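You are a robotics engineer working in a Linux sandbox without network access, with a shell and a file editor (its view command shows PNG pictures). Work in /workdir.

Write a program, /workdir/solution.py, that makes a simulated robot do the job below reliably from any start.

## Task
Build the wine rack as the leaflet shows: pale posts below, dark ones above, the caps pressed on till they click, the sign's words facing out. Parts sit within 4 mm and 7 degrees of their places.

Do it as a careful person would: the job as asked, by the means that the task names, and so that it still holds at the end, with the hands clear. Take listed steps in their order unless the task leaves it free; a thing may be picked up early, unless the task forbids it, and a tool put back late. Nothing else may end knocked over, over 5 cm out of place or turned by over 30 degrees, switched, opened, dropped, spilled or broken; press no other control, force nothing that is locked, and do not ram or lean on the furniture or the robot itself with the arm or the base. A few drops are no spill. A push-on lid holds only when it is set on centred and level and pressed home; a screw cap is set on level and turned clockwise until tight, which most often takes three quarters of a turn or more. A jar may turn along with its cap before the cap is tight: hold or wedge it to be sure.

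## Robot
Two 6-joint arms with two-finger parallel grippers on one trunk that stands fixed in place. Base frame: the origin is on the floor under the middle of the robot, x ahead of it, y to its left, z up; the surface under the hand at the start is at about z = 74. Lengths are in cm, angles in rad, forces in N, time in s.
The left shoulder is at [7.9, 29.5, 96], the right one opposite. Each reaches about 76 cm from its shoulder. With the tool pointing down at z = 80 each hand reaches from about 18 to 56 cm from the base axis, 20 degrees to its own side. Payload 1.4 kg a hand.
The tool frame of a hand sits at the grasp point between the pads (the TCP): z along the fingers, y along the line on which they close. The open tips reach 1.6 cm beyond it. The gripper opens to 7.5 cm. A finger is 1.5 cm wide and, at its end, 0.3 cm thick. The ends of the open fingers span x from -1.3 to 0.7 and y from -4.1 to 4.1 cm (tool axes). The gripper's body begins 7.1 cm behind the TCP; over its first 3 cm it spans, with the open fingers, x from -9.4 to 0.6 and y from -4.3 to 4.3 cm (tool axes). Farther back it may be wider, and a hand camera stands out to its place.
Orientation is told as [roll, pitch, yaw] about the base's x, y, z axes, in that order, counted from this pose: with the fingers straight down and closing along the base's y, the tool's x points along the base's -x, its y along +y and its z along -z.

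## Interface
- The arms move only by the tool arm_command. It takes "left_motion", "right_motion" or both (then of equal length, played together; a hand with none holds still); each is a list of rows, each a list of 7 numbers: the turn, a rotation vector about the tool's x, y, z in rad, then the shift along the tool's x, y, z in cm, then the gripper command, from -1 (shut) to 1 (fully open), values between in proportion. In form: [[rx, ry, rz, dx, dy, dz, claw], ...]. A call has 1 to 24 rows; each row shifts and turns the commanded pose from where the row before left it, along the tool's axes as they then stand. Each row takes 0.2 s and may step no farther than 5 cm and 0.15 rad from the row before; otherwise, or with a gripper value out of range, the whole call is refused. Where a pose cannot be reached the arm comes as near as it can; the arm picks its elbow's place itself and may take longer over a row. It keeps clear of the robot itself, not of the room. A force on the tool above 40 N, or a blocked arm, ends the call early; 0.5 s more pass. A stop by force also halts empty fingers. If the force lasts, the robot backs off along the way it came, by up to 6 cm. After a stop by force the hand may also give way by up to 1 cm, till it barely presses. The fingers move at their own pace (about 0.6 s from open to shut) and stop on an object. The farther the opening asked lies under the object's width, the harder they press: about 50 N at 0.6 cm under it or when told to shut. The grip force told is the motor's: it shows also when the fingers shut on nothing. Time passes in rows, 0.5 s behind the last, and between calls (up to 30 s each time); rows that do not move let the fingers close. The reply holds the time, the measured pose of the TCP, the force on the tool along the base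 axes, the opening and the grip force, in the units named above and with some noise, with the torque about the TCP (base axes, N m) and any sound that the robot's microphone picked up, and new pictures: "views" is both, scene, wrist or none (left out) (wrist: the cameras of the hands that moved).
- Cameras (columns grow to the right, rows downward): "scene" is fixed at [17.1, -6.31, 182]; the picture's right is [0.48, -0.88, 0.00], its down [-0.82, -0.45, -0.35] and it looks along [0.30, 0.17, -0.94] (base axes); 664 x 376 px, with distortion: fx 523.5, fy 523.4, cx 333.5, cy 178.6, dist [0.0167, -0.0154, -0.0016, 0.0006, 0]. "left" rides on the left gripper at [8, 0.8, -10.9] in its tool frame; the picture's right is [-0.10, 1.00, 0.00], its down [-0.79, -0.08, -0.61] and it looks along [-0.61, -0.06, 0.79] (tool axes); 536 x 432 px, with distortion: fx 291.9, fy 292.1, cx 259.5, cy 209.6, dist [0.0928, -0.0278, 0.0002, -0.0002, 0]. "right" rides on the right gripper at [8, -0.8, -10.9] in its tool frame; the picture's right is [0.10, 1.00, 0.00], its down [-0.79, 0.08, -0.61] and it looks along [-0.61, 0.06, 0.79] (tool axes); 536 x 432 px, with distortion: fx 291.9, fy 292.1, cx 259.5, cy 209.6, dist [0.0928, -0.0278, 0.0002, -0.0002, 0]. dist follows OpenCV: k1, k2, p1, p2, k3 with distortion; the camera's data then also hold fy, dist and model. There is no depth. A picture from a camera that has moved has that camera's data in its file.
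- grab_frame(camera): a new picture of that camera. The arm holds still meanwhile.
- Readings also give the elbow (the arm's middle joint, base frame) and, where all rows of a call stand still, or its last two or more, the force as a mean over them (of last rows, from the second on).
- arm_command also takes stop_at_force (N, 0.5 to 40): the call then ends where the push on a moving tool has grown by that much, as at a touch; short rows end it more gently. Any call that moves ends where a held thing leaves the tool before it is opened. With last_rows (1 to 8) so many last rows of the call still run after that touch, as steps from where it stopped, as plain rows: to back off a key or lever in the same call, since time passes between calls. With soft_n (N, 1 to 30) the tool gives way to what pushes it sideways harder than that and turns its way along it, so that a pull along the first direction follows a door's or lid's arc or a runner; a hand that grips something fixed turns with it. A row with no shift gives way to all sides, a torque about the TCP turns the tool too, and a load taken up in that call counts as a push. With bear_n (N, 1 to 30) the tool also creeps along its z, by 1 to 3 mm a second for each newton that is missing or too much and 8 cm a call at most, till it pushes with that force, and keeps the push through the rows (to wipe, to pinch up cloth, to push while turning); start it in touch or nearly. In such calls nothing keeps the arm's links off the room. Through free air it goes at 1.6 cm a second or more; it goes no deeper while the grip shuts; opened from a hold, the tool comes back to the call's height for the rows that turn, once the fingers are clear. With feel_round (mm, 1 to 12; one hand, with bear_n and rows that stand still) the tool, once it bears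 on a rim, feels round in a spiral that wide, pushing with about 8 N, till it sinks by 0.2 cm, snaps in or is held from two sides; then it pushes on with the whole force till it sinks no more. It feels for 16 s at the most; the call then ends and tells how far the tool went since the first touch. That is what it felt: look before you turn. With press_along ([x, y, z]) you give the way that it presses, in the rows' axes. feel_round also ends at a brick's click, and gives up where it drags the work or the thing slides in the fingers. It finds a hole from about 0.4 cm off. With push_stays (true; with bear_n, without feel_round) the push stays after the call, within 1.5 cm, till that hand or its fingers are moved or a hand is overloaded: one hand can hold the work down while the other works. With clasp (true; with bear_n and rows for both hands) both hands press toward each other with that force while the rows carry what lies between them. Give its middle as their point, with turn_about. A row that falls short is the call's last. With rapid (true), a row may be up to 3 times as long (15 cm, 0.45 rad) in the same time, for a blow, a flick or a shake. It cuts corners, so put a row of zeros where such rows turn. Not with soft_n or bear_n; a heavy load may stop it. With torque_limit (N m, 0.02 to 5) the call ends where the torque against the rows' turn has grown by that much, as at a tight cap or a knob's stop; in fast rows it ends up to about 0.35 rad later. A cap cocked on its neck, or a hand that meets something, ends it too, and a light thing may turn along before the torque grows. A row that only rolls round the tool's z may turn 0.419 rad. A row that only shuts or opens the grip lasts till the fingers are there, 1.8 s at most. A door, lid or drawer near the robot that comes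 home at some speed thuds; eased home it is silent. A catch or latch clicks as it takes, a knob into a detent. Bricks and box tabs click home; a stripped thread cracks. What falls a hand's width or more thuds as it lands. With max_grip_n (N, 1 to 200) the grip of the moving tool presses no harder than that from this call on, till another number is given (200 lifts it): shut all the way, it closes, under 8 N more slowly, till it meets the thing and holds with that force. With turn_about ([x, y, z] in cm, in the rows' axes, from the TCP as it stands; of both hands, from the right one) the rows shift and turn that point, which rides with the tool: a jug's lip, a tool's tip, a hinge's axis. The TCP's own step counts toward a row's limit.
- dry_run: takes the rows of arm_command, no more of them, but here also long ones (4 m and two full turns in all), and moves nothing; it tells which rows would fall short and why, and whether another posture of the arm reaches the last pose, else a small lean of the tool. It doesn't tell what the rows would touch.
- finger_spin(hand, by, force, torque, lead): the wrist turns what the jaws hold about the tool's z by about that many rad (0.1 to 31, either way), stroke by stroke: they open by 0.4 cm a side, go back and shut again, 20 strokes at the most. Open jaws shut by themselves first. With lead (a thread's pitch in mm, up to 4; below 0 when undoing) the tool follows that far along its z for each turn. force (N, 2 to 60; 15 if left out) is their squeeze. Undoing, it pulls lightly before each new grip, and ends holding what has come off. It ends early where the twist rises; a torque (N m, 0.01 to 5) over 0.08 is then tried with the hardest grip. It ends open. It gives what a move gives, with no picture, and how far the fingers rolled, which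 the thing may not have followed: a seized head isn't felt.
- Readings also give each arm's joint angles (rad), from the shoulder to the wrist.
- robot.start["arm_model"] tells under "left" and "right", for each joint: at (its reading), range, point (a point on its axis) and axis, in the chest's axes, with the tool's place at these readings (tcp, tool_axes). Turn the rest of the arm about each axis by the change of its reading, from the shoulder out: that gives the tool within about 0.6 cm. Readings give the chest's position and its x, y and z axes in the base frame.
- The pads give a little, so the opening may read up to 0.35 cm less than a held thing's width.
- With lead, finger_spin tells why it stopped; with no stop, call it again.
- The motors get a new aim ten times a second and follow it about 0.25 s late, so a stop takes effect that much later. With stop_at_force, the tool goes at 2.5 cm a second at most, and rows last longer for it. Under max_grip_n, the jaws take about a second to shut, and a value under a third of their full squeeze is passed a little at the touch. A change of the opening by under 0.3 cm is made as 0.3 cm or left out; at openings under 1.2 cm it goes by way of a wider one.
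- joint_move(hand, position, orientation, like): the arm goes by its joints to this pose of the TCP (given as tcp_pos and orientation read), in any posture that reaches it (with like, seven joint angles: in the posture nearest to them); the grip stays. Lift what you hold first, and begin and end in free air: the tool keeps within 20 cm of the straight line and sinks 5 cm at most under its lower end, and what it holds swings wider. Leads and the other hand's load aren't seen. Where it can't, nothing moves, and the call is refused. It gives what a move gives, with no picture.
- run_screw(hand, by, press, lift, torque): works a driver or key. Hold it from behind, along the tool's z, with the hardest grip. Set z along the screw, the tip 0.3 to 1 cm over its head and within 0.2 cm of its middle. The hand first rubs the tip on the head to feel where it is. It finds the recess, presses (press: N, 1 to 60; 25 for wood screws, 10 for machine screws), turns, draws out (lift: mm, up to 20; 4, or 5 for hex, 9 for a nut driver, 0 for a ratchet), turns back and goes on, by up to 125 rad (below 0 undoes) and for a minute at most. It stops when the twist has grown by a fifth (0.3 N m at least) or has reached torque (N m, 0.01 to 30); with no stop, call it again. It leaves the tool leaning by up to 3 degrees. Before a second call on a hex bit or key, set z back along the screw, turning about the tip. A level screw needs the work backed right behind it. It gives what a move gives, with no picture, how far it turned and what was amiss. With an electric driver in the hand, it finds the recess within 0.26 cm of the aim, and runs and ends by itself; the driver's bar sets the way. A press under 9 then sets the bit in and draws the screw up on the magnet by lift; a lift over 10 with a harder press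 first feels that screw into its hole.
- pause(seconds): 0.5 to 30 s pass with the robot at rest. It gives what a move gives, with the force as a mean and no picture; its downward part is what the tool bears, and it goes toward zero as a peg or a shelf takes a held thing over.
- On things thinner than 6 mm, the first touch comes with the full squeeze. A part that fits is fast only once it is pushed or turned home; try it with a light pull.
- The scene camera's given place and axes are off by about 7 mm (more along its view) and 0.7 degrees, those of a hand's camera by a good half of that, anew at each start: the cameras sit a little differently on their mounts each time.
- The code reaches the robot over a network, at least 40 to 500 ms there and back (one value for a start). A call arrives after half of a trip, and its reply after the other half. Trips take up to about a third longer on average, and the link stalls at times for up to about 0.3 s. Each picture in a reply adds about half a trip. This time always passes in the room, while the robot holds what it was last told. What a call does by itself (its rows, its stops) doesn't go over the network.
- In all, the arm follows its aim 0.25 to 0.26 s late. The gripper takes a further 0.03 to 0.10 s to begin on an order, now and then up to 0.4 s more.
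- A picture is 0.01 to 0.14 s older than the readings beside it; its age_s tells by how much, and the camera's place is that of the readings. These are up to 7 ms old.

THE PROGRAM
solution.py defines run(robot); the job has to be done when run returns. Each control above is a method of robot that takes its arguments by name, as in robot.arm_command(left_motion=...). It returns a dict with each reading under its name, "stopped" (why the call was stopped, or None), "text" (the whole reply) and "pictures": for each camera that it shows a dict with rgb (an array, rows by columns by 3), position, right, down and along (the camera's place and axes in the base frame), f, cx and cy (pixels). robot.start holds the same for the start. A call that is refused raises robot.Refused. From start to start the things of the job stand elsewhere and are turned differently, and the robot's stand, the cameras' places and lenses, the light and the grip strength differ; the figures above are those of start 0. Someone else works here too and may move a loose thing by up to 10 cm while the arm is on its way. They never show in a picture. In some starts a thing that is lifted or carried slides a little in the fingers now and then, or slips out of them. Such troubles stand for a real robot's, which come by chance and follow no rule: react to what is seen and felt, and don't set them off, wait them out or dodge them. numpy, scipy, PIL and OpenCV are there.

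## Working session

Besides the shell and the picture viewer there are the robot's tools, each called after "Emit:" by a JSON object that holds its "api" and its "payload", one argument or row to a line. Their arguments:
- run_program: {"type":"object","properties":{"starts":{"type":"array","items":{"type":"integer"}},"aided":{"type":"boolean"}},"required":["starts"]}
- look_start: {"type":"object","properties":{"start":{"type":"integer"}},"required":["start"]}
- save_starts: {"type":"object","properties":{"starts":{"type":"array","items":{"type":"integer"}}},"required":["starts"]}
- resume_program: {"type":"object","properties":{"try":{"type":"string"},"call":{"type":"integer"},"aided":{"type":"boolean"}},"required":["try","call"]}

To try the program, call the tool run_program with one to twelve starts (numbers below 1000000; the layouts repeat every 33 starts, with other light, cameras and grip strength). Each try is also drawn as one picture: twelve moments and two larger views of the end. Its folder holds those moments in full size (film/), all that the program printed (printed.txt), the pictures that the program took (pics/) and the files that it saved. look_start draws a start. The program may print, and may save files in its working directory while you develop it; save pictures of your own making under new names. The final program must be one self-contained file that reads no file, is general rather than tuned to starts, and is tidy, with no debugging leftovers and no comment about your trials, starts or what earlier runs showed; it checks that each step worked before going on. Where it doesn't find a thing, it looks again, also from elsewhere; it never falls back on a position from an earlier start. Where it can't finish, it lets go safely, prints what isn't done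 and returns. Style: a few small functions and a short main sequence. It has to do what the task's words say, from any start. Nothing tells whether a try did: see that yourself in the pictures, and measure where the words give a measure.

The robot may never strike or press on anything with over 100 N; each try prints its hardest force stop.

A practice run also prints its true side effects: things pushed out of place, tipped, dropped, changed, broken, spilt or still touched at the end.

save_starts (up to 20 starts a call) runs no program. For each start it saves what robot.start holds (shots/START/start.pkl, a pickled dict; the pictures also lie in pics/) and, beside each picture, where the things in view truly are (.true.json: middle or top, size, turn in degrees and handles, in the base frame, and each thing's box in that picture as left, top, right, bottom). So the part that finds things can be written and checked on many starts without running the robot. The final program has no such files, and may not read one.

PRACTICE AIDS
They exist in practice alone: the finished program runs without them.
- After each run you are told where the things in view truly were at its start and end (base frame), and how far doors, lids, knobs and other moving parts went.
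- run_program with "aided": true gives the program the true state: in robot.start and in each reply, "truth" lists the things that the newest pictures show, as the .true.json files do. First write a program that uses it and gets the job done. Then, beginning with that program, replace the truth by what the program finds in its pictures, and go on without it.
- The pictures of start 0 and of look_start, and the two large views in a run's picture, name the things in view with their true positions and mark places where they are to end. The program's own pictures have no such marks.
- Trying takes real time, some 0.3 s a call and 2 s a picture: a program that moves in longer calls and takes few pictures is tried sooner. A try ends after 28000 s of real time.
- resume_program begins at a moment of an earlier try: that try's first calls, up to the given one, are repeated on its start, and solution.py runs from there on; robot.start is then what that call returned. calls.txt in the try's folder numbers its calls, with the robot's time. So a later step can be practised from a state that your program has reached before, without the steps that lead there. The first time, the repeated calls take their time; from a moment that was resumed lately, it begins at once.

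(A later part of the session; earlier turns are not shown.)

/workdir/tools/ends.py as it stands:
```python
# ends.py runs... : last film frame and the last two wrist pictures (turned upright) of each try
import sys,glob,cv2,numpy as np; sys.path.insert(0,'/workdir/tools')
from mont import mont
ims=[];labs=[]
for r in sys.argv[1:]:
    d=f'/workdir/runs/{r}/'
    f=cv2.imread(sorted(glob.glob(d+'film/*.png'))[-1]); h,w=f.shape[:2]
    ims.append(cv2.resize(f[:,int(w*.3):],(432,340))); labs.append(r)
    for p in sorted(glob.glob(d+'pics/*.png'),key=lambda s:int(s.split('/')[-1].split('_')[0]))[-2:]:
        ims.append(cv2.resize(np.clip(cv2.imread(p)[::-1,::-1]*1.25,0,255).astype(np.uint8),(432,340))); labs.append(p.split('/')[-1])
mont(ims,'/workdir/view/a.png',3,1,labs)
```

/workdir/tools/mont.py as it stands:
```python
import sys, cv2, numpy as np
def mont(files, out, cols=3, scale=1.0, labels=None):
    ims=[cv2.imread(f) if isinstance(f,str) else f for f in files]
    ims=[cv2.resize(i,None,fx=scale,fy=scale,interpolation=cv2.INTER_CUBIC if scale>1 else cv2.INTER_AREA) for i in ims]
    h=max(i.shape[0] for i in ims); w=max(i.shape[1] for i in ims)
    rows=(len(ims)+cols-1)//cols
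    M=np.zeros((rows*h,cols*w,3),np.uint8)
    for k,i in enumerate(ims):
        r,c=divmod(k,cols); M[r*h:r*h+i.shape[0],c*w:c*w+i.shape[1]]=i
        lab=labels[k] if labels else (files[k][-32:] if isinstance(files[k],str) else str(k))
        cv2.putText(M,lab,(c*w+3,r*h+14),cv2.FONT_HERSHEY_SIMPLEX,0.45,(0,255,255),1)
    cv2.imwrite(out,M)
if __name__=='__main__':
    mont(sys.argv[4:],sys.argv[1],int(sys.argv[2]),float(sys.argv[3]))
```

View /workdir/view/e1.png

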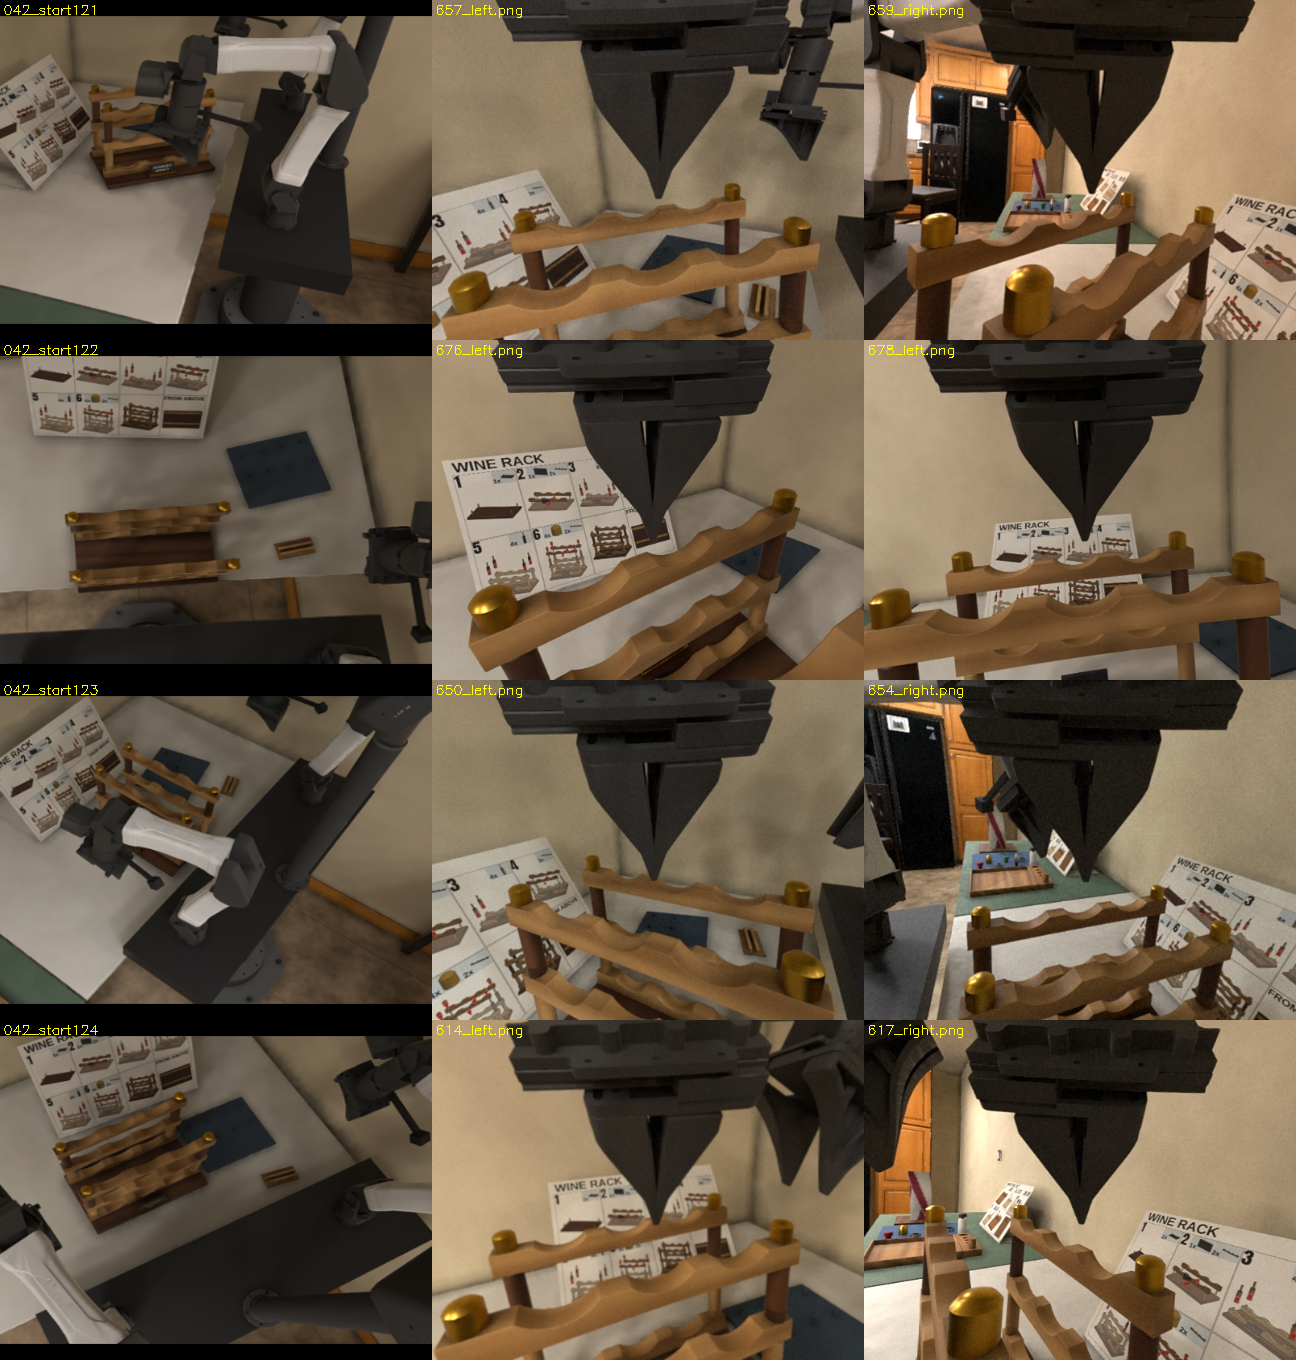

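View /workdir/view/e2.png

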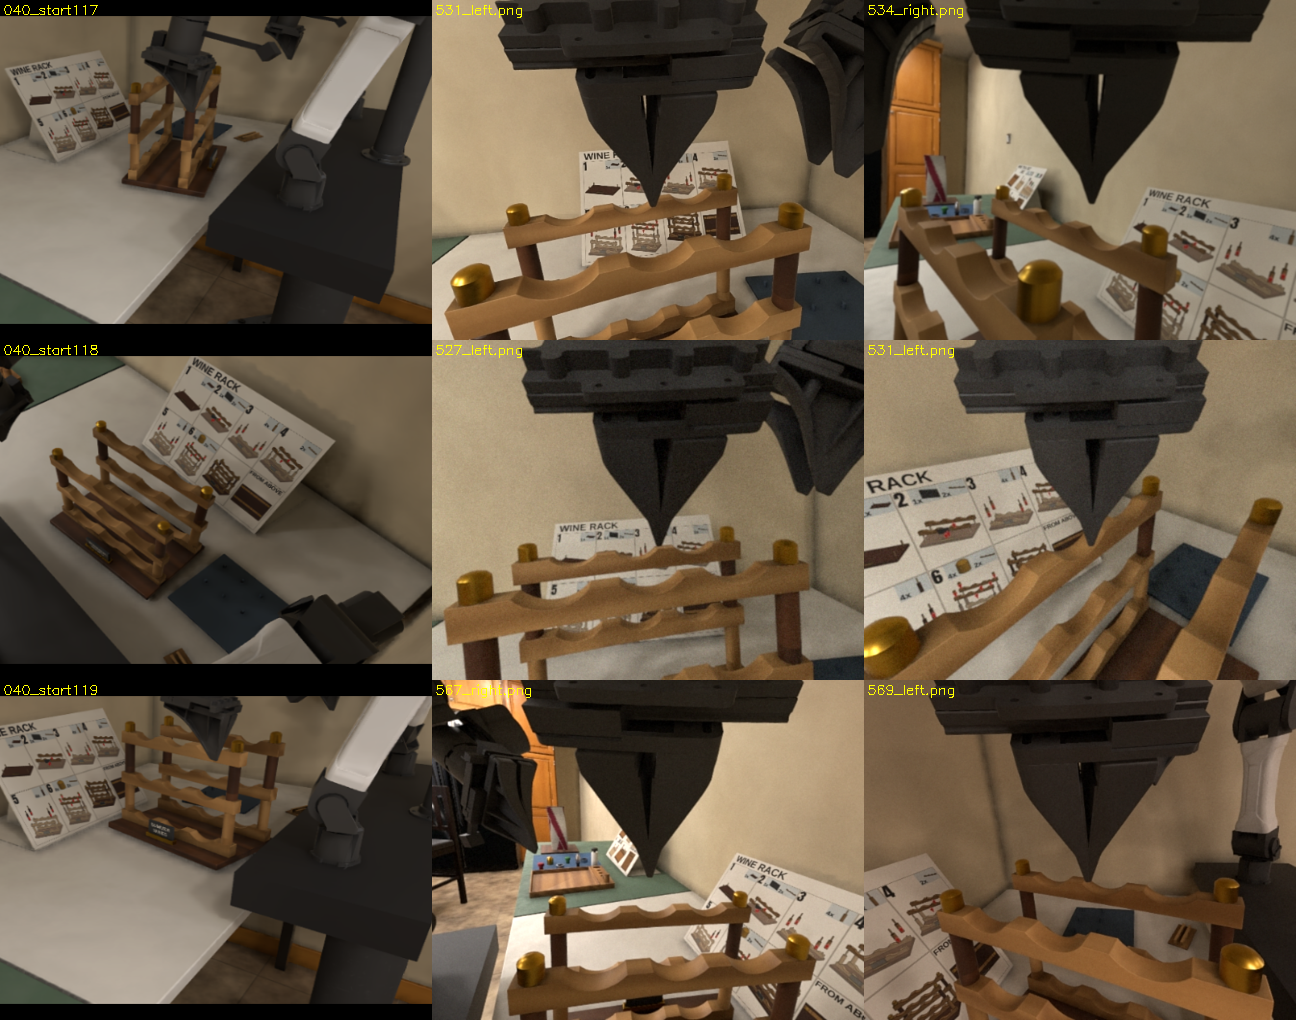

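Emit:
{"api": "run_program", "payload": {
  "starts": [125,126,127,128]
}}

```text
start 125: the program ran to its end; ended at 1334 s after 583 calls; force stops 0; side effects: none; picture: runs/043_start125/film.png
truly, at the start (base frame, cm): rack base middle [48.5, 3.8, 77.0], turned -88.0 degrees; scalloped rail middle [34.7, 28.2, 75.4], turned 90.0 degrees; scalloped rail middle [39.6, 37.5, 75.4], turned -90.0 degrees; scalloped rail middle [43.6, 39.0, 75.4], turned -90.0 degrees; scalloped rail middle [49.4, 47.1, 75.4], turned 90.0 degrees; scalloped rail middle [55.3, 38.7, 75.4], turned -88.0 degrees; scalloped rail middle [64.4, 26.6, 75.4], turned 92.0 degrees; dark post middle [60.0, -21.7, 80.6], turned -90.0 degrees; dark post middle [60.0, -26.9, 80.6], turned -90.0 degrees; dark post middle [60.0, -32.1, 80.6], turned -90.0 degrees; dark post middle [60.0, -37.3, 80.6], turned -90.0 degrees; pale post middle [54.0, -21.7, 80.6], turned -90.0 degrees; pale post middle [54.0, -26.9, 80.6], turned -90.0 degrees; pale post middle [54.0, -32.1, 80.6], turned -90.0 degrees; pale post middle [54.0, -37.3, 80.6], turned -90.0 degrees; slate sign middle [35.7, -32.3, 76.5], turned -98.0 degrees
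truly, at the end (base frame, cm): rack base middle [41.4, 0.3, 77.0], turned -101.0 degrees; scalloped rail middle [48.6, -1.0, 77.2], turned 79.0 degrees; scalloped rail middle [36.8, 1.1, 77.2], turned -101.0 degrees; scalloped rail middle [48.7, -1.0, 87.4], turned 79.0 degrees; scalloped rail middle [36.9, 1.1, 87.4], turned -101.0 degrees; scalloped rail middle [48.6, -1.0, 97.6], turned -101.0 degrees; scalloped rail middle [36.8, 1.2, 97.6], turned 79.0 degrees; dark post middle [34.2, -12.6, 94.6], turned -152.0 degrees; dark post middle [46.1, -14.8, 94.6], turned 167.0 degrees; dark post middle [39.5, 15.0, 94.6], turned -72.0 degrees; dark post middle [51.3, 12.7, 94.6], turned -88.0 degrees; pale post middle [51.2, 12.7, 84.4], turned 29.0 degrees; pale post middle [39.5, 14.9, 84.4], turned 67.0 degrees; pale post middle [34.2, -12.6, 84.4], turned 26.0 degrees; pale post middle [46.0, -14.8, 84.4], turned 89.0 degrees; slate sign middle [33.0, 2.0, 77.9], turned -101.0 degrees
The rack is built.

start 126: the program ran to its end; ended at 1103 s after 511 calls; force stops 0; side effects: none; picture: runs/043_start126/film.png
truly, at the start (base frame, cm): rack base middle [43.8, 6.0, 77.0], turned 161.0 degrees; scalloped rail middle [28.5, 44.6, 75.4], turned -93.0 degrees; scalloped rail middle [34.4, 44.4, 75.4], turned -93.0 degrees; scalloped rail middle [39.6, 42.2, 75.4], turned -92.0 degrees; scalloped rail middle [46.9, 40.0, 75.4], turned -91.0 degrees; scalloped rail middle [51.9, 38.4, 75.4], turned -90.0 degrees; scalloped rail middle [59.4, 38.6, 75.4], turned -90.0 degrees; dark post middle [52.5, -14.1, 80.6], turned -89.0 degrees; dark post middle [52.5, -19.3, 80.6], turned -89.0 degrees; dark post middle [52.6, -24.5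, 80.6], turned -89.0 degrees; dark post middle [52.7, -29.7, 80.6], turned -89.0 degrees; pale post middle [46.5, -14.2, 80.6], turned -89.0 degrees; pale post middle [46.5, -19.4, 80.6], turned -89.0 degrees; pale post middle [46.6, -24.6, 80.6], turned -89.0 degrees; pale post middle [46.7, -29.8, 80.6], turned -89.0 degrees; slate sign middle [32.4, -20.4, 76.5], turned -100.0 degrees
truly, at the end (base frame, cm): rack base middle [37.4, 3.0, 77.0], turned -174.0 degrees; scalloped rail middle [36.9, 7.6, 77.2], turned -174.0 degrees; scalloped rail middle [38.2, -4.3, 77.2], turned -174.0 degrees; scalloped rail middle [36.9, 7.7, 87.4], turned -174.0 degrees; scalloped rail middle [38.2, -4.3, 87.4], turned -174.0 degrees; scalloped rail middle [36.9, 7.6, 97.6], turned -174.0 degrees; scalloped rail middle [38.1, -4.3, 97.6], turned -174.0 degrees; dark post middle [24.2, -5.7, 94.6], turned 38.0 degrees; dark post middle [23.0, 6.2, 94.6], turned -43.0 degrees; dark post middle [52.1, -2.8, 94.6], turned -143.0 degrees; dark post middle [50.9, 9.1, 94.6], turned -102.0 degrees; pale post middle [50.8, 9.1, 84.4], turned 17.0 degrees; pale post middle [24.2, -5.7, 84.4], turned 156.0 degrees; pale post middle [22.9, 6.2, 84.4], turned -24.0 degrees; pale post middle [52.1, -2.9, 84.4], turned -143.0 degrees; slate sign middle [36.5, 11.6, 77.9], turned -175.0 degrees
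The rack is built.

start 127: the program ran to its end; ended at 1150 s after 526 calls; force stops 0; side effects: none; picture: runs/043_start127/film.png
truly, at the start (base frame, cm): rack base middle [40.5, 12.5, 77.0], turned -86.0 degrees; scalloped rail middle [26.9, 48.4, 75.4], turned 103.0 degrees; scalloped rail middle [34.6, 47.5, 75.4], turned -90.0 degrees; scalloped rail middle [39.9, 49.0, 75.4], turned -90.0 degrees; scalloped rail middle [44.8, 50.1, 75.4], turned -90.0 degrees; scalloped rail middle [50.4, 49.5, 75.4], turned 85.0 degrees; scalloped rail middle [59.9, 35.5, 75.4], turned -80.0 degrees; dark post middle [58.2, -14.7, 80.6], turned -90.0 degrees; dark post middle [58.2, -19.9, 80.6], turned -90.0 degrees; dark post middle [58.2, -25.1, 80.6], turned -90.0 degrees; dark post middle [58.2, -30.3, 80.6], turned -90.0 degrees; pale post middle [52.2, -14.7, 80.6], turned -90.0 degrees; pale post middle [52.2, -19.9, 80.6], turned -90.0 degrees; pale post middle [52.2, -25.1, 80.6], turned -90.0 degrees; pale post middle [52.2, -30.3, 80.6], turned -90.0 degrees; slate sign middle [38.1, -19.0, 76.5], turned -109.0 degrees
truly, at the end (base frame, cm): rack base middle [38.8, 9.4, 77.0], turned -74.0 degrees; scalloped rail middle [45.9, 11.4, 77.2], turned -74.0 degrees; scalloped rail middle [34.3, 8.2, 77.2], turned 106.0 degrees; scalloped rail middle [45.9, 11.5, 87.4], turned 106.0 degrees; scalloped rail middle [34.3, 8.2, 87.4], turned 106.0 degrees; scalloped rail middle [46.0, 11.4, 97.6], turned -74.0 degrees; scalloped rail middle [34.4, 8.1, 97.6], turned -74.0 degrees; dark post middle [38.3, -5.3, 94.6], turned -124.0 degrees; dark post middle [49.8, -2.0, 94.6], turned -124.0 degrees; dark post middle [30.6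, 21.6, 94.6], turned -84.0 degrees; dark post middle [42.1, 24.9, 94.6], turned -45.0 degrees; pale post middle [42.1, 24.9, 84.4], turned 35.0 degrees; pale post middle [30.6, 21.6, 84.4], turned 75.0 degrees; pale post middle [49.8, -2.0, 84.4], turned -25.0 degrees; pale post middle [38.2, -5.4, 84.4], turned -125.0 degrees; slate sign middle [30.6, 7.1, 77.9], turned -74.0 degrees
The rack is built.

start 128: the program ran to its end; ended at 1285 s after 556 calls; force stops 0; side effects: none; picture: runs/043_start128/film.png
truly, at the start (base frame, cm): rack base middle [40.8, 9.3, 77.0], turned -26.0 degrees; scalloped rail middle [30.2, 44.7, 75.4], turned -91.0 degrees; scalloped rail middle [34.6, 42.5, 75.4], turned -90.0 degrees; scalloped rail middle [41.1, 45.5, 75.4], turned 85.0 degrees; scalloped rail middle [45.8, 42.5, 75.4], turned -90.0 degrees; scalloped rail middle [50.9, 45.2, 75.4], turned -88.0 degrees; scalloped rail middle [58.9, 43.2, 75.4], turned -80.0 degrees; dark post middle [55.0, -16.7, 80.6], turned -90.0 degrees; dark post middle [55.0, -21.9, 80.6], turned -90.0 degrees; dark post middle [55.0, -27.1, 80.6], turned -90.0 degrees; dark post middle [55.0, -32.3, 80.6], turned -90.0 degrees; pale post middle [49.0, -16.7, 80.6], turned -90.0 degrees; pale post middle [49.0, -21.9, 80.6], turned -90.0 degrees; pale post middle [49.0, -27.1, 80.6], turned -90.0 degrees; pale post middle [49.0, -32.3, 80.6], turned -90.0 degrees; slate sign middle [29.6, -15.5, 76.5], turned -113.0 degrees
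truly, at the end (base frame, cm): rack base middle [40.8, 9.3, 77.0], turned -26.0 degrees; scalloped rail middle [44.1, 15.8, 77.2], turned 154.0 degrees; scalloped rail middle [38.7, 5.2, 77.2], turned 154.0 degrees; scalloped rail middle [44.1, 15.8, 87.4], turned -27.0 degrees; scalloped rail middle [38.7, 5.2, 87.4], turned 153.0 degrees; scalloped rail middle [44.2, 15.8, 97.6], turned 153.0 degrees; scalloped rail middle [38.7, 5.2, 97.6], turned 153.0 degrees; dark post middle [56.7, 9.6, 94.6], turned -116.0 degrees; dark post middle [51.3, -1.1, 94.6], turned 23.0 degrees; dark post middle [26.2, 11.5, 94.6], turned -32.0 degrees; pale post middle [56.6, 9.6, 84.4], turned -118.0 degrees; pale post middle [31.6, 22.1, 84.4], turned 64.0 degrees; pale post middle [51.3, -1.1, 84.4], turned 44.0 degrees; pale post middle [26.2, 11.4, 84.4], turned 46.0 degrees; slate sign middle [37.0, 1.6, 77.9], turned -26.0 degrees; brass cap middle [51.3, -1.1, 100.2], turned -102.0 degrees
The rack is built.
```

```bash
cd /workdir; python3 tools/ends.py 043_start125 043_start126 043_start127 043_start128; cp view/a.png view/e1.png; cat tools/sum.sh; ls runs/043_start125; head -c 600 runs/043_start125/calls.txt
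```

```text
#!/bin/bash
for d in runs/$1_*; do echo "== $d probes $(grep -c PROBE $d/mylog.txt) seated $(grep -c SEATED $d/mylog.txt) clicks $(grep -c 'click grip' $d/mylog.txt)"; grep -E "TROUBLE|CRASH|SEEK|SALVAGE|NUDGE|ASIDE|LOOKED|GONE|EXAMINED|DROP" $d/mylog.txt | grep -vF "LOOKED [('s', 0, 0)]" | sed -E 's/ +/ /g; s/\[ /[/g' | cut -c1-${2:-120}; done
calls.txt
film
film.png
pics
printed.txt
solution.py
1 1.5 s arm_command
2 3.7 s arm_command
3 5.4 s arm_command
4 6.3 s arm_command
5 8.9 s arm_command
6 11.0 s arm_command
7 11.9 s arm_command
8 14.5 s arm_command
9 17.0 s arm_command
10 17.9 s arm_command
11 20.0 s arm_command
12 22.9 s arm_command
13 23.9 s arm_command
14 26.0 s arm_command
15 28.5 s arm_command
16 29.5 s arm_command
17 32.8 s arm_command
18 36.8 s arm_command
19 37.7 s arm_command
20 57.1 s arm_command
21 58.0 s arm_command
22 93.3 s arm_command
23 94.2 s arm_command
24 96.4 s arm_command
25 97.9 s arm_command
26 99.2 s arm_command
27 100.8 s arm_command
28 102.5 s arm_comm
```

View /workdir/view/e1.png

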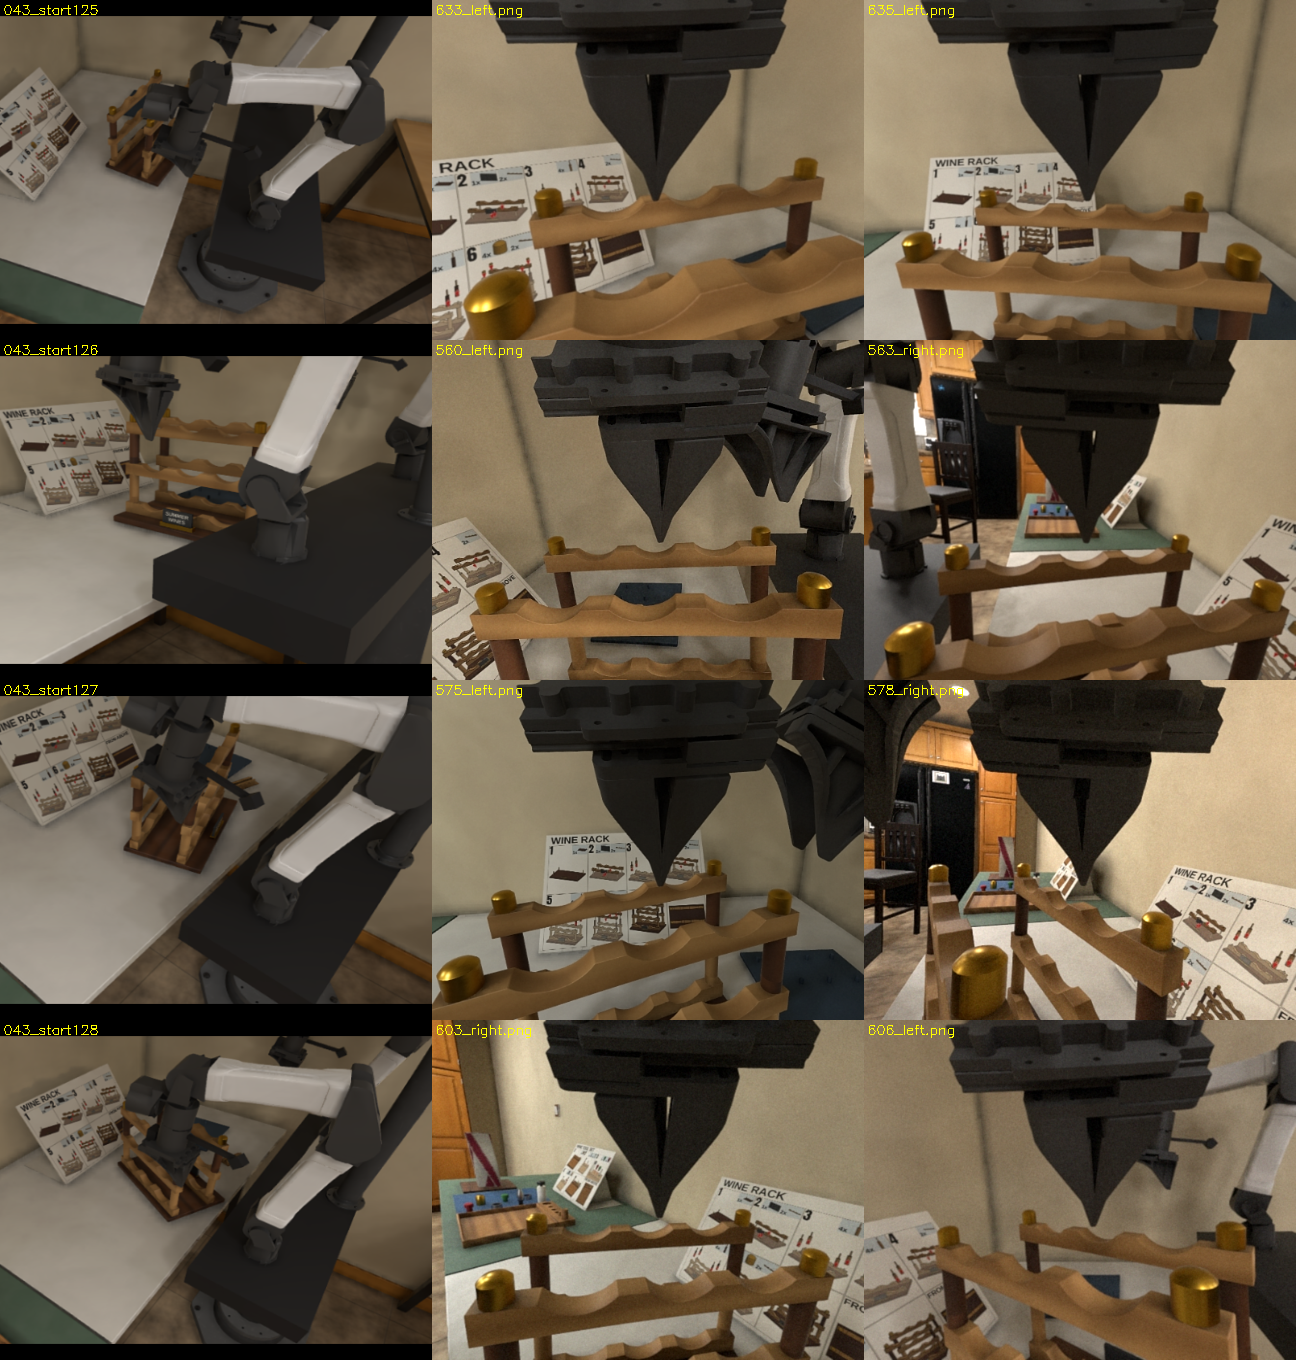

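Emit:
{"api": "run_program", "payload": {
  "starts": [129,130,131,132]
}}

```text
start 129: the program ran to its end; ended at 1297 s after 526 calls; force stops 0; side effects: none; picture: runs/044_start129/film.png
truly, at the start (base frame, cm): rack base middle [42.8, -2.4, 77.0], turned -176.0 degrees; scalloped rail middle [28.0, 31.5, 75.4], turned -99.0 degrees; scalloped rail middle [34.6, 32.5, 75.4], turned -90.0 degrees; scalloped rail middle [40.3, 27.7, 75.4], turned 84.0 degrees; scalloped rail middle [45.8, 32.5, 75.4], turned -90.0 degrees; scalloped rail middle [50.5, 34.2, 75.4], turned -87.0 degrees; scalloped rail middle [59.0, 30.7, 75.4], turned -90.0 degrees; dark post middle [55.0, -26.7, 80.6], turned -90.0 degrees; dark post middle [55.0, -31.9, 80.6], turned -90.0 degrees; dark post middle [55.0, -37.1, 80.6], turned -90.0 degrees; dark post middle [55.0, -42.3, 80.6], turned -90.0 degrees; pale post middle [49.0, -26.7, 80.6], turned -90.0 degrees; pale post middle [49.0, -31.9, 80.6], turned -90.0 degrees; pale post middle [49.0, -37.1, 80.6], turned -90.0 degrees; pale post middle [49.0, -42.3, 80.6], turned -90.0 degrees; slate sign middle [30.5, -34.6, 76.5], turned -92.0 degrees
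truly, at the end (base frame, cm): rack base middle [42.1, -2.2, 77.0], turned 172.0 degrees; scalloped rail middle [42.8, 2.3, 77.2], turned 172.0 degrees; scalloped rail middle [41.1, -9.5, 77.2], turned -8.0 degrees; scalloped rail middle [42.8, 2.4, 87.4], turned -8.0 degrees; scalloped rail middle [41.1, -9.5, 87.4], turned 172.0 degrees; scalloped rail middle [42.8, 2.3, 97.6], turned 172.0 degrees; scalloped rail middle [41.1, -9.6, 97.6], turned 172.0 degrees; dark post middle [27.2, -7.7, 94.6], turned -178.0 degrees; dark post middle [28.9, 4.2, 94.6], turned -178.0 degrees; dark post middle [55.0, -11.4, 94.6], turned -158.0 degrees; dark post middle [56.6, 0.5, 94.6], turned -118.0 degrees; pale post middle [56.6, 0.5, 84.4], turned 21.0 degrees; pale post middle [55.0, -11.4, 84.4], turned -39.0 degrees; pale post middle [27.2, -7.6, 84.4], turned 42.0 degrees; pale post middle [28.9, 4.2, 84.4], turned 122.0 degrees; slate sign middle [43.2, 6.2, 77.9], turned 173.0 degrees
The rack is built.

start 130: the program ran to its end; ended at 1219 s after 538 calls; force stops 0; side effects: none; picture: runs/044_start130/film.png
truly, at the start (base frame, cm): rack base middle [38.1, 12.2, 77.0], turned -174.0 degrees; scalloped rail middle [23.0, 47.5, 75.4], turned -99.0 degrees; scalloped rail middle [31.2, 41.3, 75.4], turned -91.0 degrees; scalloped rail middle [36.3, 46.6, 75.4], turned -92.0 degrees; scalloped rail middle [40.8, 47.5, 75.4], turned -90.0 degrees; scalloped rail middle [47.1, 43.1, 75.4], turned -97.0 degrees; scalloped rail middle [56.0, 45.3, 75.4], turned 91.0 degrees; dark post middle [47.3, -12.7, 80.6], turned -89.0 degrees; dark post middle [47.4, -17.9, 80.6], turned -89.0 degrees; dark post middle [47.6, -23.1, 80.6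], turned -89.0 degrees; dark post middle [47.7, -28.3, 80.6], turned -89.0 degrees; pale post middle [41.3, -12.9, 80.6], turned -89.0 degrees; pale post middle [41.4, -18.1, 80.6], turned -89.0 degrees; pale post middle [41.6, -23.3, 80.6], turned -89.0 degrees; pale post middle [41.7, -28.5, 80.6], turned -89.0 degrees; slate sign middle [23.2, -15.2, 76.5], turned -72.0 degrees
truly, at the end (base frame, cm): rack base middle [38.1, 12.2, 77.0], turned -174.0 degrees; scalloped rail middle [37.5, 16.8, 77.2], turned -174.0 degrees; scalloped rail middle [38.9, 4.9, 77.2], turned -173.0 degrees; scalloped rail middle [37.7, 16.8, 87.4], turned -174.0 degrees; scalloped rail middle [38.9, 4.9, 87.4], turned -174.0 degrees; scalloped rail middle [37.7, 16.7, 97.6], turned -174.0 degrees; scalloped rail middle [38.9, 4.9, 97.6], turned 6.0 degrees; dark post middle [51.6, 18.3, 94.6], turned -122.0 degrees; dark post middle [52.9, 6.4, 94.6], turned -2.0 degrees; dark post middle [23.7, 15.2, 94.6], turned 58.0 degrees; dark post middle [25.0, 3.3, 94.6], turned -2.0 degrees; pale post middle [51.5, 18.3, 84.4], turned 38.0 degrees; pale post middle [52.8, 6.4, 84.4], turned 18.0 degrees; pale post middle [25.0, 3.3, 84.4], turned 138.0 degrees; pale post middle [23.7, 15.2, 84.4], turned 78.0 degrees; slate sign middle [37.1, 20.6, 77.9], turned -174.0 degrees
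The rack is built.

start 131: the program ran to its end; ended at 1393 s after 560 calls; force stops 0; side effects: none; picture: runs/044_start131/film.png
truly, at the start (base frame, cm): rack base middle [32.2, 12.2, 77.0], turned -100.0 degrees; scalloped rail middle [25.3, 47.9, 75.4], turned -89.0 degrees; scalloped rail middle [31.1, 48.7, 75.4], turned -91.0 degrees; scalloped rail middle [36.3, 51.2, 75.4], turned 92.0 degrees; scalloped rail middle [40.8, 47.5, 75.4], turned -90.0 degrees; scalloped rail middle [46.0, 48.3, 75.4], turned -89.0 degrees; scalloped rail middle [57.3, 45.0, 75.4], turned 94.0 degrees; dark post middle [47.1, -11.2, 80.6], turned -81.0 degrees; dark post middle [47.9, -16.4, 80.6], turned -81.0 degrees; dark post middle [48.7, -21.5, 80.6], turned -81.0 degrees; dark post middle [49.5, -26.7, 80.6], turned -81.0 degrees; pale post middle [41.2, -12.2, 80.6], turned -81.0 degrees; pale post middle [42.0, -17.3, 80.6], turned -81.0 degrees; pale post middle [42.8, -22.4, 80.6], turned -81.0 degrees; pale post middle [43.6, -27.6, 80.6], turned -81.0 degrees; slate sign middle [24.0, -11.5, 76.5], turned -86.0 degrees
truly, at the end (base frame, cm): rack base middle [37.8, 12.1, 77.0], turned -75.0 degrees; scalloped rail middle [44.8, 14.0, 77.2], turned 105.0 degrees; scalloped rail middle [33.3, 10.9, 77.2], turned 105.0 degrees; scalloped rail middle [44.9, 14.0, 87.4], turned -75.0 degrees; scalloped rail middle [33.3, 10.9, 87.4], turned 105.0 degrees; scalloped rail middle [44.9, 14.0, 97.6], turned 105.0 degrees; scalloped rail middle [33.3, 10.9, 97.6], turned -75.0 degrees; dark post middle [41.2, 27.5, 94.6], turned -156.0 degrees; dark post middle [29.7, 24.4, 94.6], turned 24.0 degrees; dark post middle [48.6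, 0.5, 94.6], turned 43.0 degrees; dark post middle [37.0, -2.6, 94.6], turned -18.0 degrees; pale post middle [41.2, 27.5, 84.4], turned 83.0 degrees; pale post middle [29.6, 24.4, 84.4], turned 45.0 degrees; pale post middle [48.5, 0.5, 84.4], turned 23.0 degrees; pale post middle [36.9, -2.6, 84.4], turned -37.0 degrees; slate sign middle [29.5, 9.9, 77.9], turned -75.0 degrees
The rack is built.

start 132: the program ran to its end; ended at 1237 s after 599 calls; force stops 0; side effects: none; picture: runs/044_start132/film.png
truly, at the start (base frame, cm): rack base middle [48.2, 10.8, 77.0], turned -95.0 degrees; scalloped rail middle [26.6, 40.7, 75.4], turned -97.0 degrees; scalloped rail middle [34.3, 45.6, 75.4], turned -93.0 degrees; scalloped rail middle [40.6, 47.0, 75.4], turned -88.0 degrees; scalloped rail middle [45.8, 47.5, 75.4], turned -90.0 degrees; scalloped rail middle [51.1, 46.1, 75.4], turned -95.0 degrees; scalloped rail middle [58.8, 46.4, 75.4], turned -84.0 degrees; dark post middle [61.2, -15.2, 80.6], turned -98.0 degrees; dark post middle [60.5, -20.4, 80.6], turned -98.0 degrees; dark post middle [59.7, -25.5, 80.6], turned -98.0 degrees; dark post middle [59.0, -30.7, 80.6], turned -98.0 degrees; pale post middle [55.3, -14.3, 80.6], turned -98.0 degrees; pale post middle [54.5, -19.5, 80.6], turned -98.0 degrees; pale post middle [53.8, -24.6, 80.6], turned -98.0 degrees; pale post middle [53.0, -29.8, 80.6], turned -98.0 degrees; slate sign middle [34.2, -18.1, 76.5], turned -65.0 degrees
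truly, at the end (base frame, cm): rack base middle [40.3, 9.8, 77.0], turned -68.0 degrees; scalloped rail middle [47.1, 12.5, 77.2], turned 112.0 degrees; scalloped rail middle [36.0, 8.1, 77.2], turned 112.0 degrees; scalloped rail middle [47.1, 12.6, 87.4], turned 112.0 degrees; scalloped rail middle [36.0, 8.1, 87.4], turned 112.0 degrees; scalloped rail middle [47.1, 12.5, 97.6], turned 112.0 degrees; scalloped rail middle [36.0, 8.2, 97.6], turned 112.0 degrees; dark post middle [41.2, -4.9, 94.6], turned -29.0 degrees; dark post middle [30.8, 21.2, 94.6], turned -88.0 degrees; dark post middle [52.3, -0.4, 94.6], turned -128.0 degrees; dark post middle [42.0, 25.5, 94.6], turned -69.0 degrees; pale post middle [41.2, -4.9, 84.4], turned 32.0 degrees; pale post middle [30.8, 21.1, 84.4], turned -108.0 degrees; pale post middle [52.3, -0.5, 84.4], turned -147.0 degrees; pale post middle [41.9, 25.5, 84.4], turned -89.0 degrees; brass cap middle [30.8, 21.2, 100.2], turned 28.0 degrees
The rack is built.
```

```bash
cd /workdir; python3 tools/ends.py 044_start129 044_start130 044_start131 044_start132; cp view/a.png view/e1.png; cat tools/signs.py; cmp solution.py runs/044_start132/solution.py && echo same; cat runs/04[234]_*/printed.txt | sort | uniq -c
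```

```text
# signs.py run x y yaw : latest pictures that face the slot of a base at this pose
import sys,glob,cv2,json,numpy as np; sys.path.insert(0,'/workdir/tools')
from mont import mont
ims=[];labs=[]
for a in sys.argv[1:]:
    r,x,y,yaw=a.split(':'); yaw=np.radians(float(yaw)); out=np.array([np.sin(yaw),-np.cos(yaw),0]); P=np.array([float(x),float(y),78.3])+8.55*out; C=[]
    for f in glob.glob(f'/workdir/runs/{r}/pics/*.json'):
        j=json.load(open(f)); d=P-j['position']; z=d@j['along']
        if z<5 or 'scene' in f: continue
        u,v=j['cx']+j['f']*(d@j['right'])/z,j['cy']+j['f']*(d@j['down'])/z
        if 30<u<506 and 20<v<(400 if abs(u-260)>150 else 200): C.append((int(f.split('/')[-1].split('_')[0]),-(d@out)/np.linalg.norm(d),f,u,v,z))
    C=sorted(c for c in C if c[1]>0.15) or sorted(C); 
    for n,face,f,u,v,z in [C[i] for i in np.linspace(0,len(C)-1,8).astype(int)][-6:]:
        R=int(9*292/z); im=cv2.copyMakeBorder(cv2.imread(f[:-5]+'.png'),R,R,R,R,0)[int(v):int(v)+2*R,int(u):int(u)+2*R]
        ims.append(cv2.resize(np.clip(im[::-1,::-1]*1.5,0,255).astype(np.uint8),(220,220),interpolation=cv2.INTER_CUBIC)); labs.append(f'{r[-3:]} {n} {face:.2f}')
mont(ims,'/workdir/view/a.png',6,1,labs)
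same
     12 The rack is built.
```

View /workdir/view/e1.png

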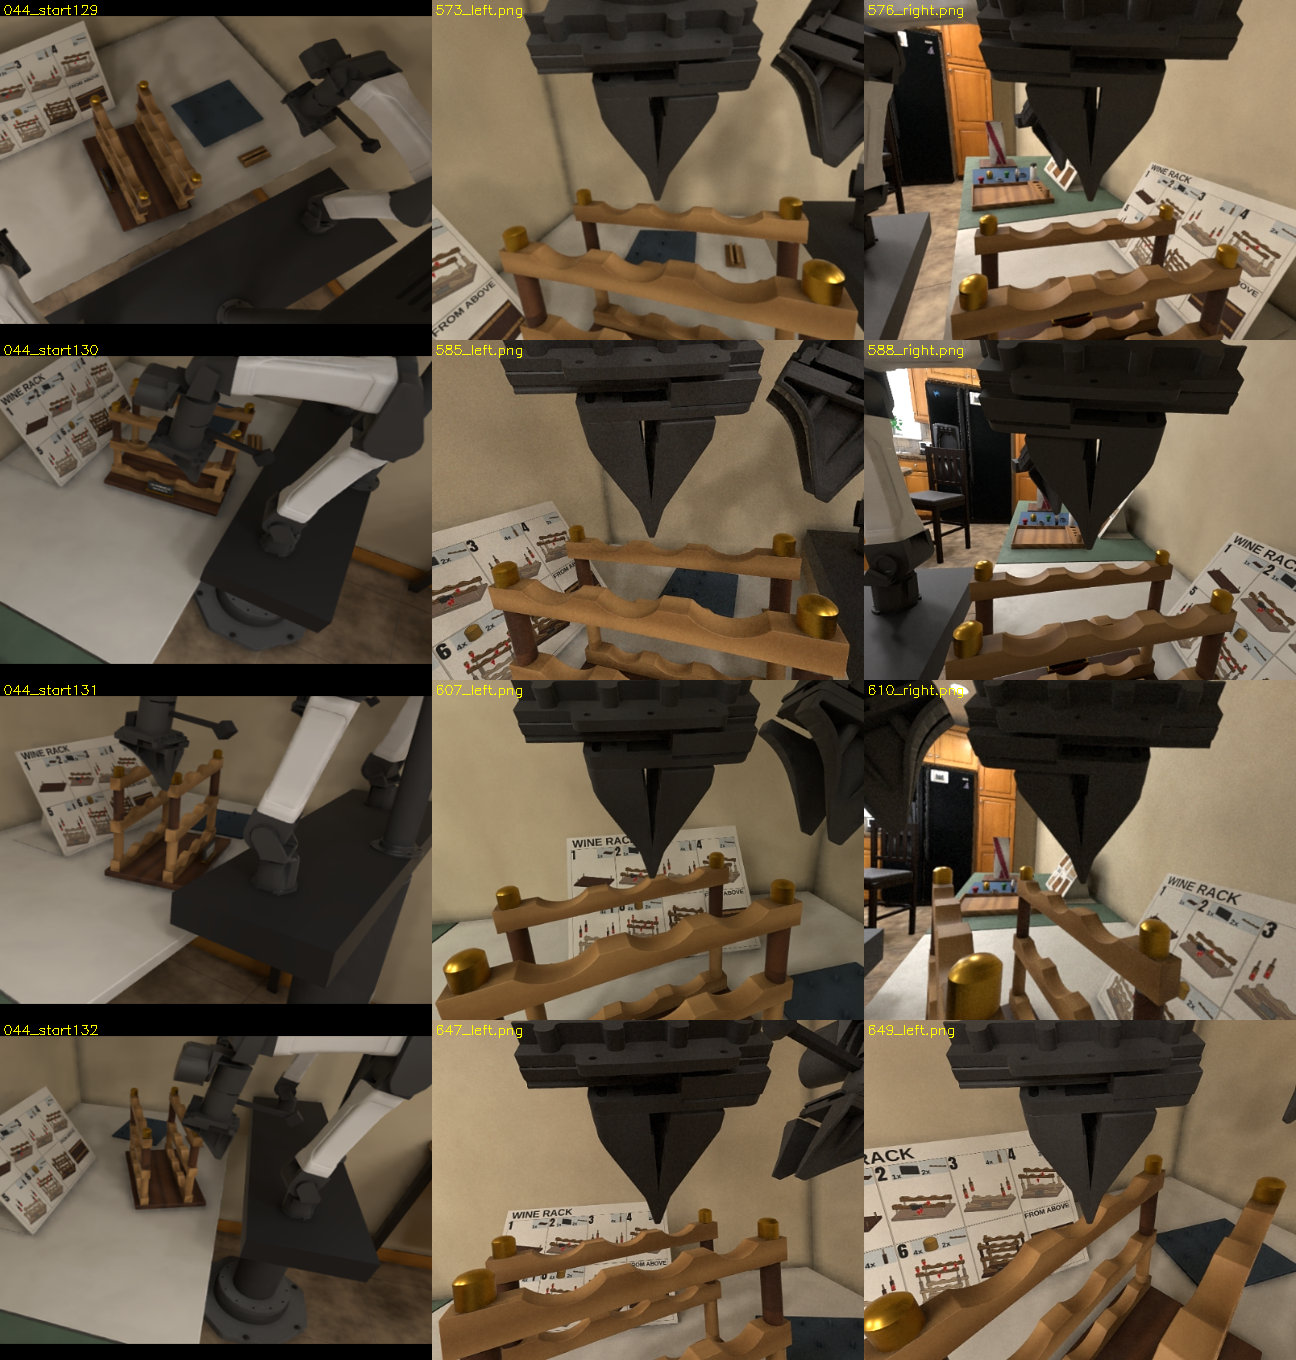

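```bash
cd /workdir; python3 tools/signs.py 044_start132:40.3:9.8:-68 044_start131:37.8:12.1:-75 044_start130:38.1:12.2:-174 042_start122:35.4:3.2:92; cp view/a.png view/e2.png
```

```text
(no output)
```

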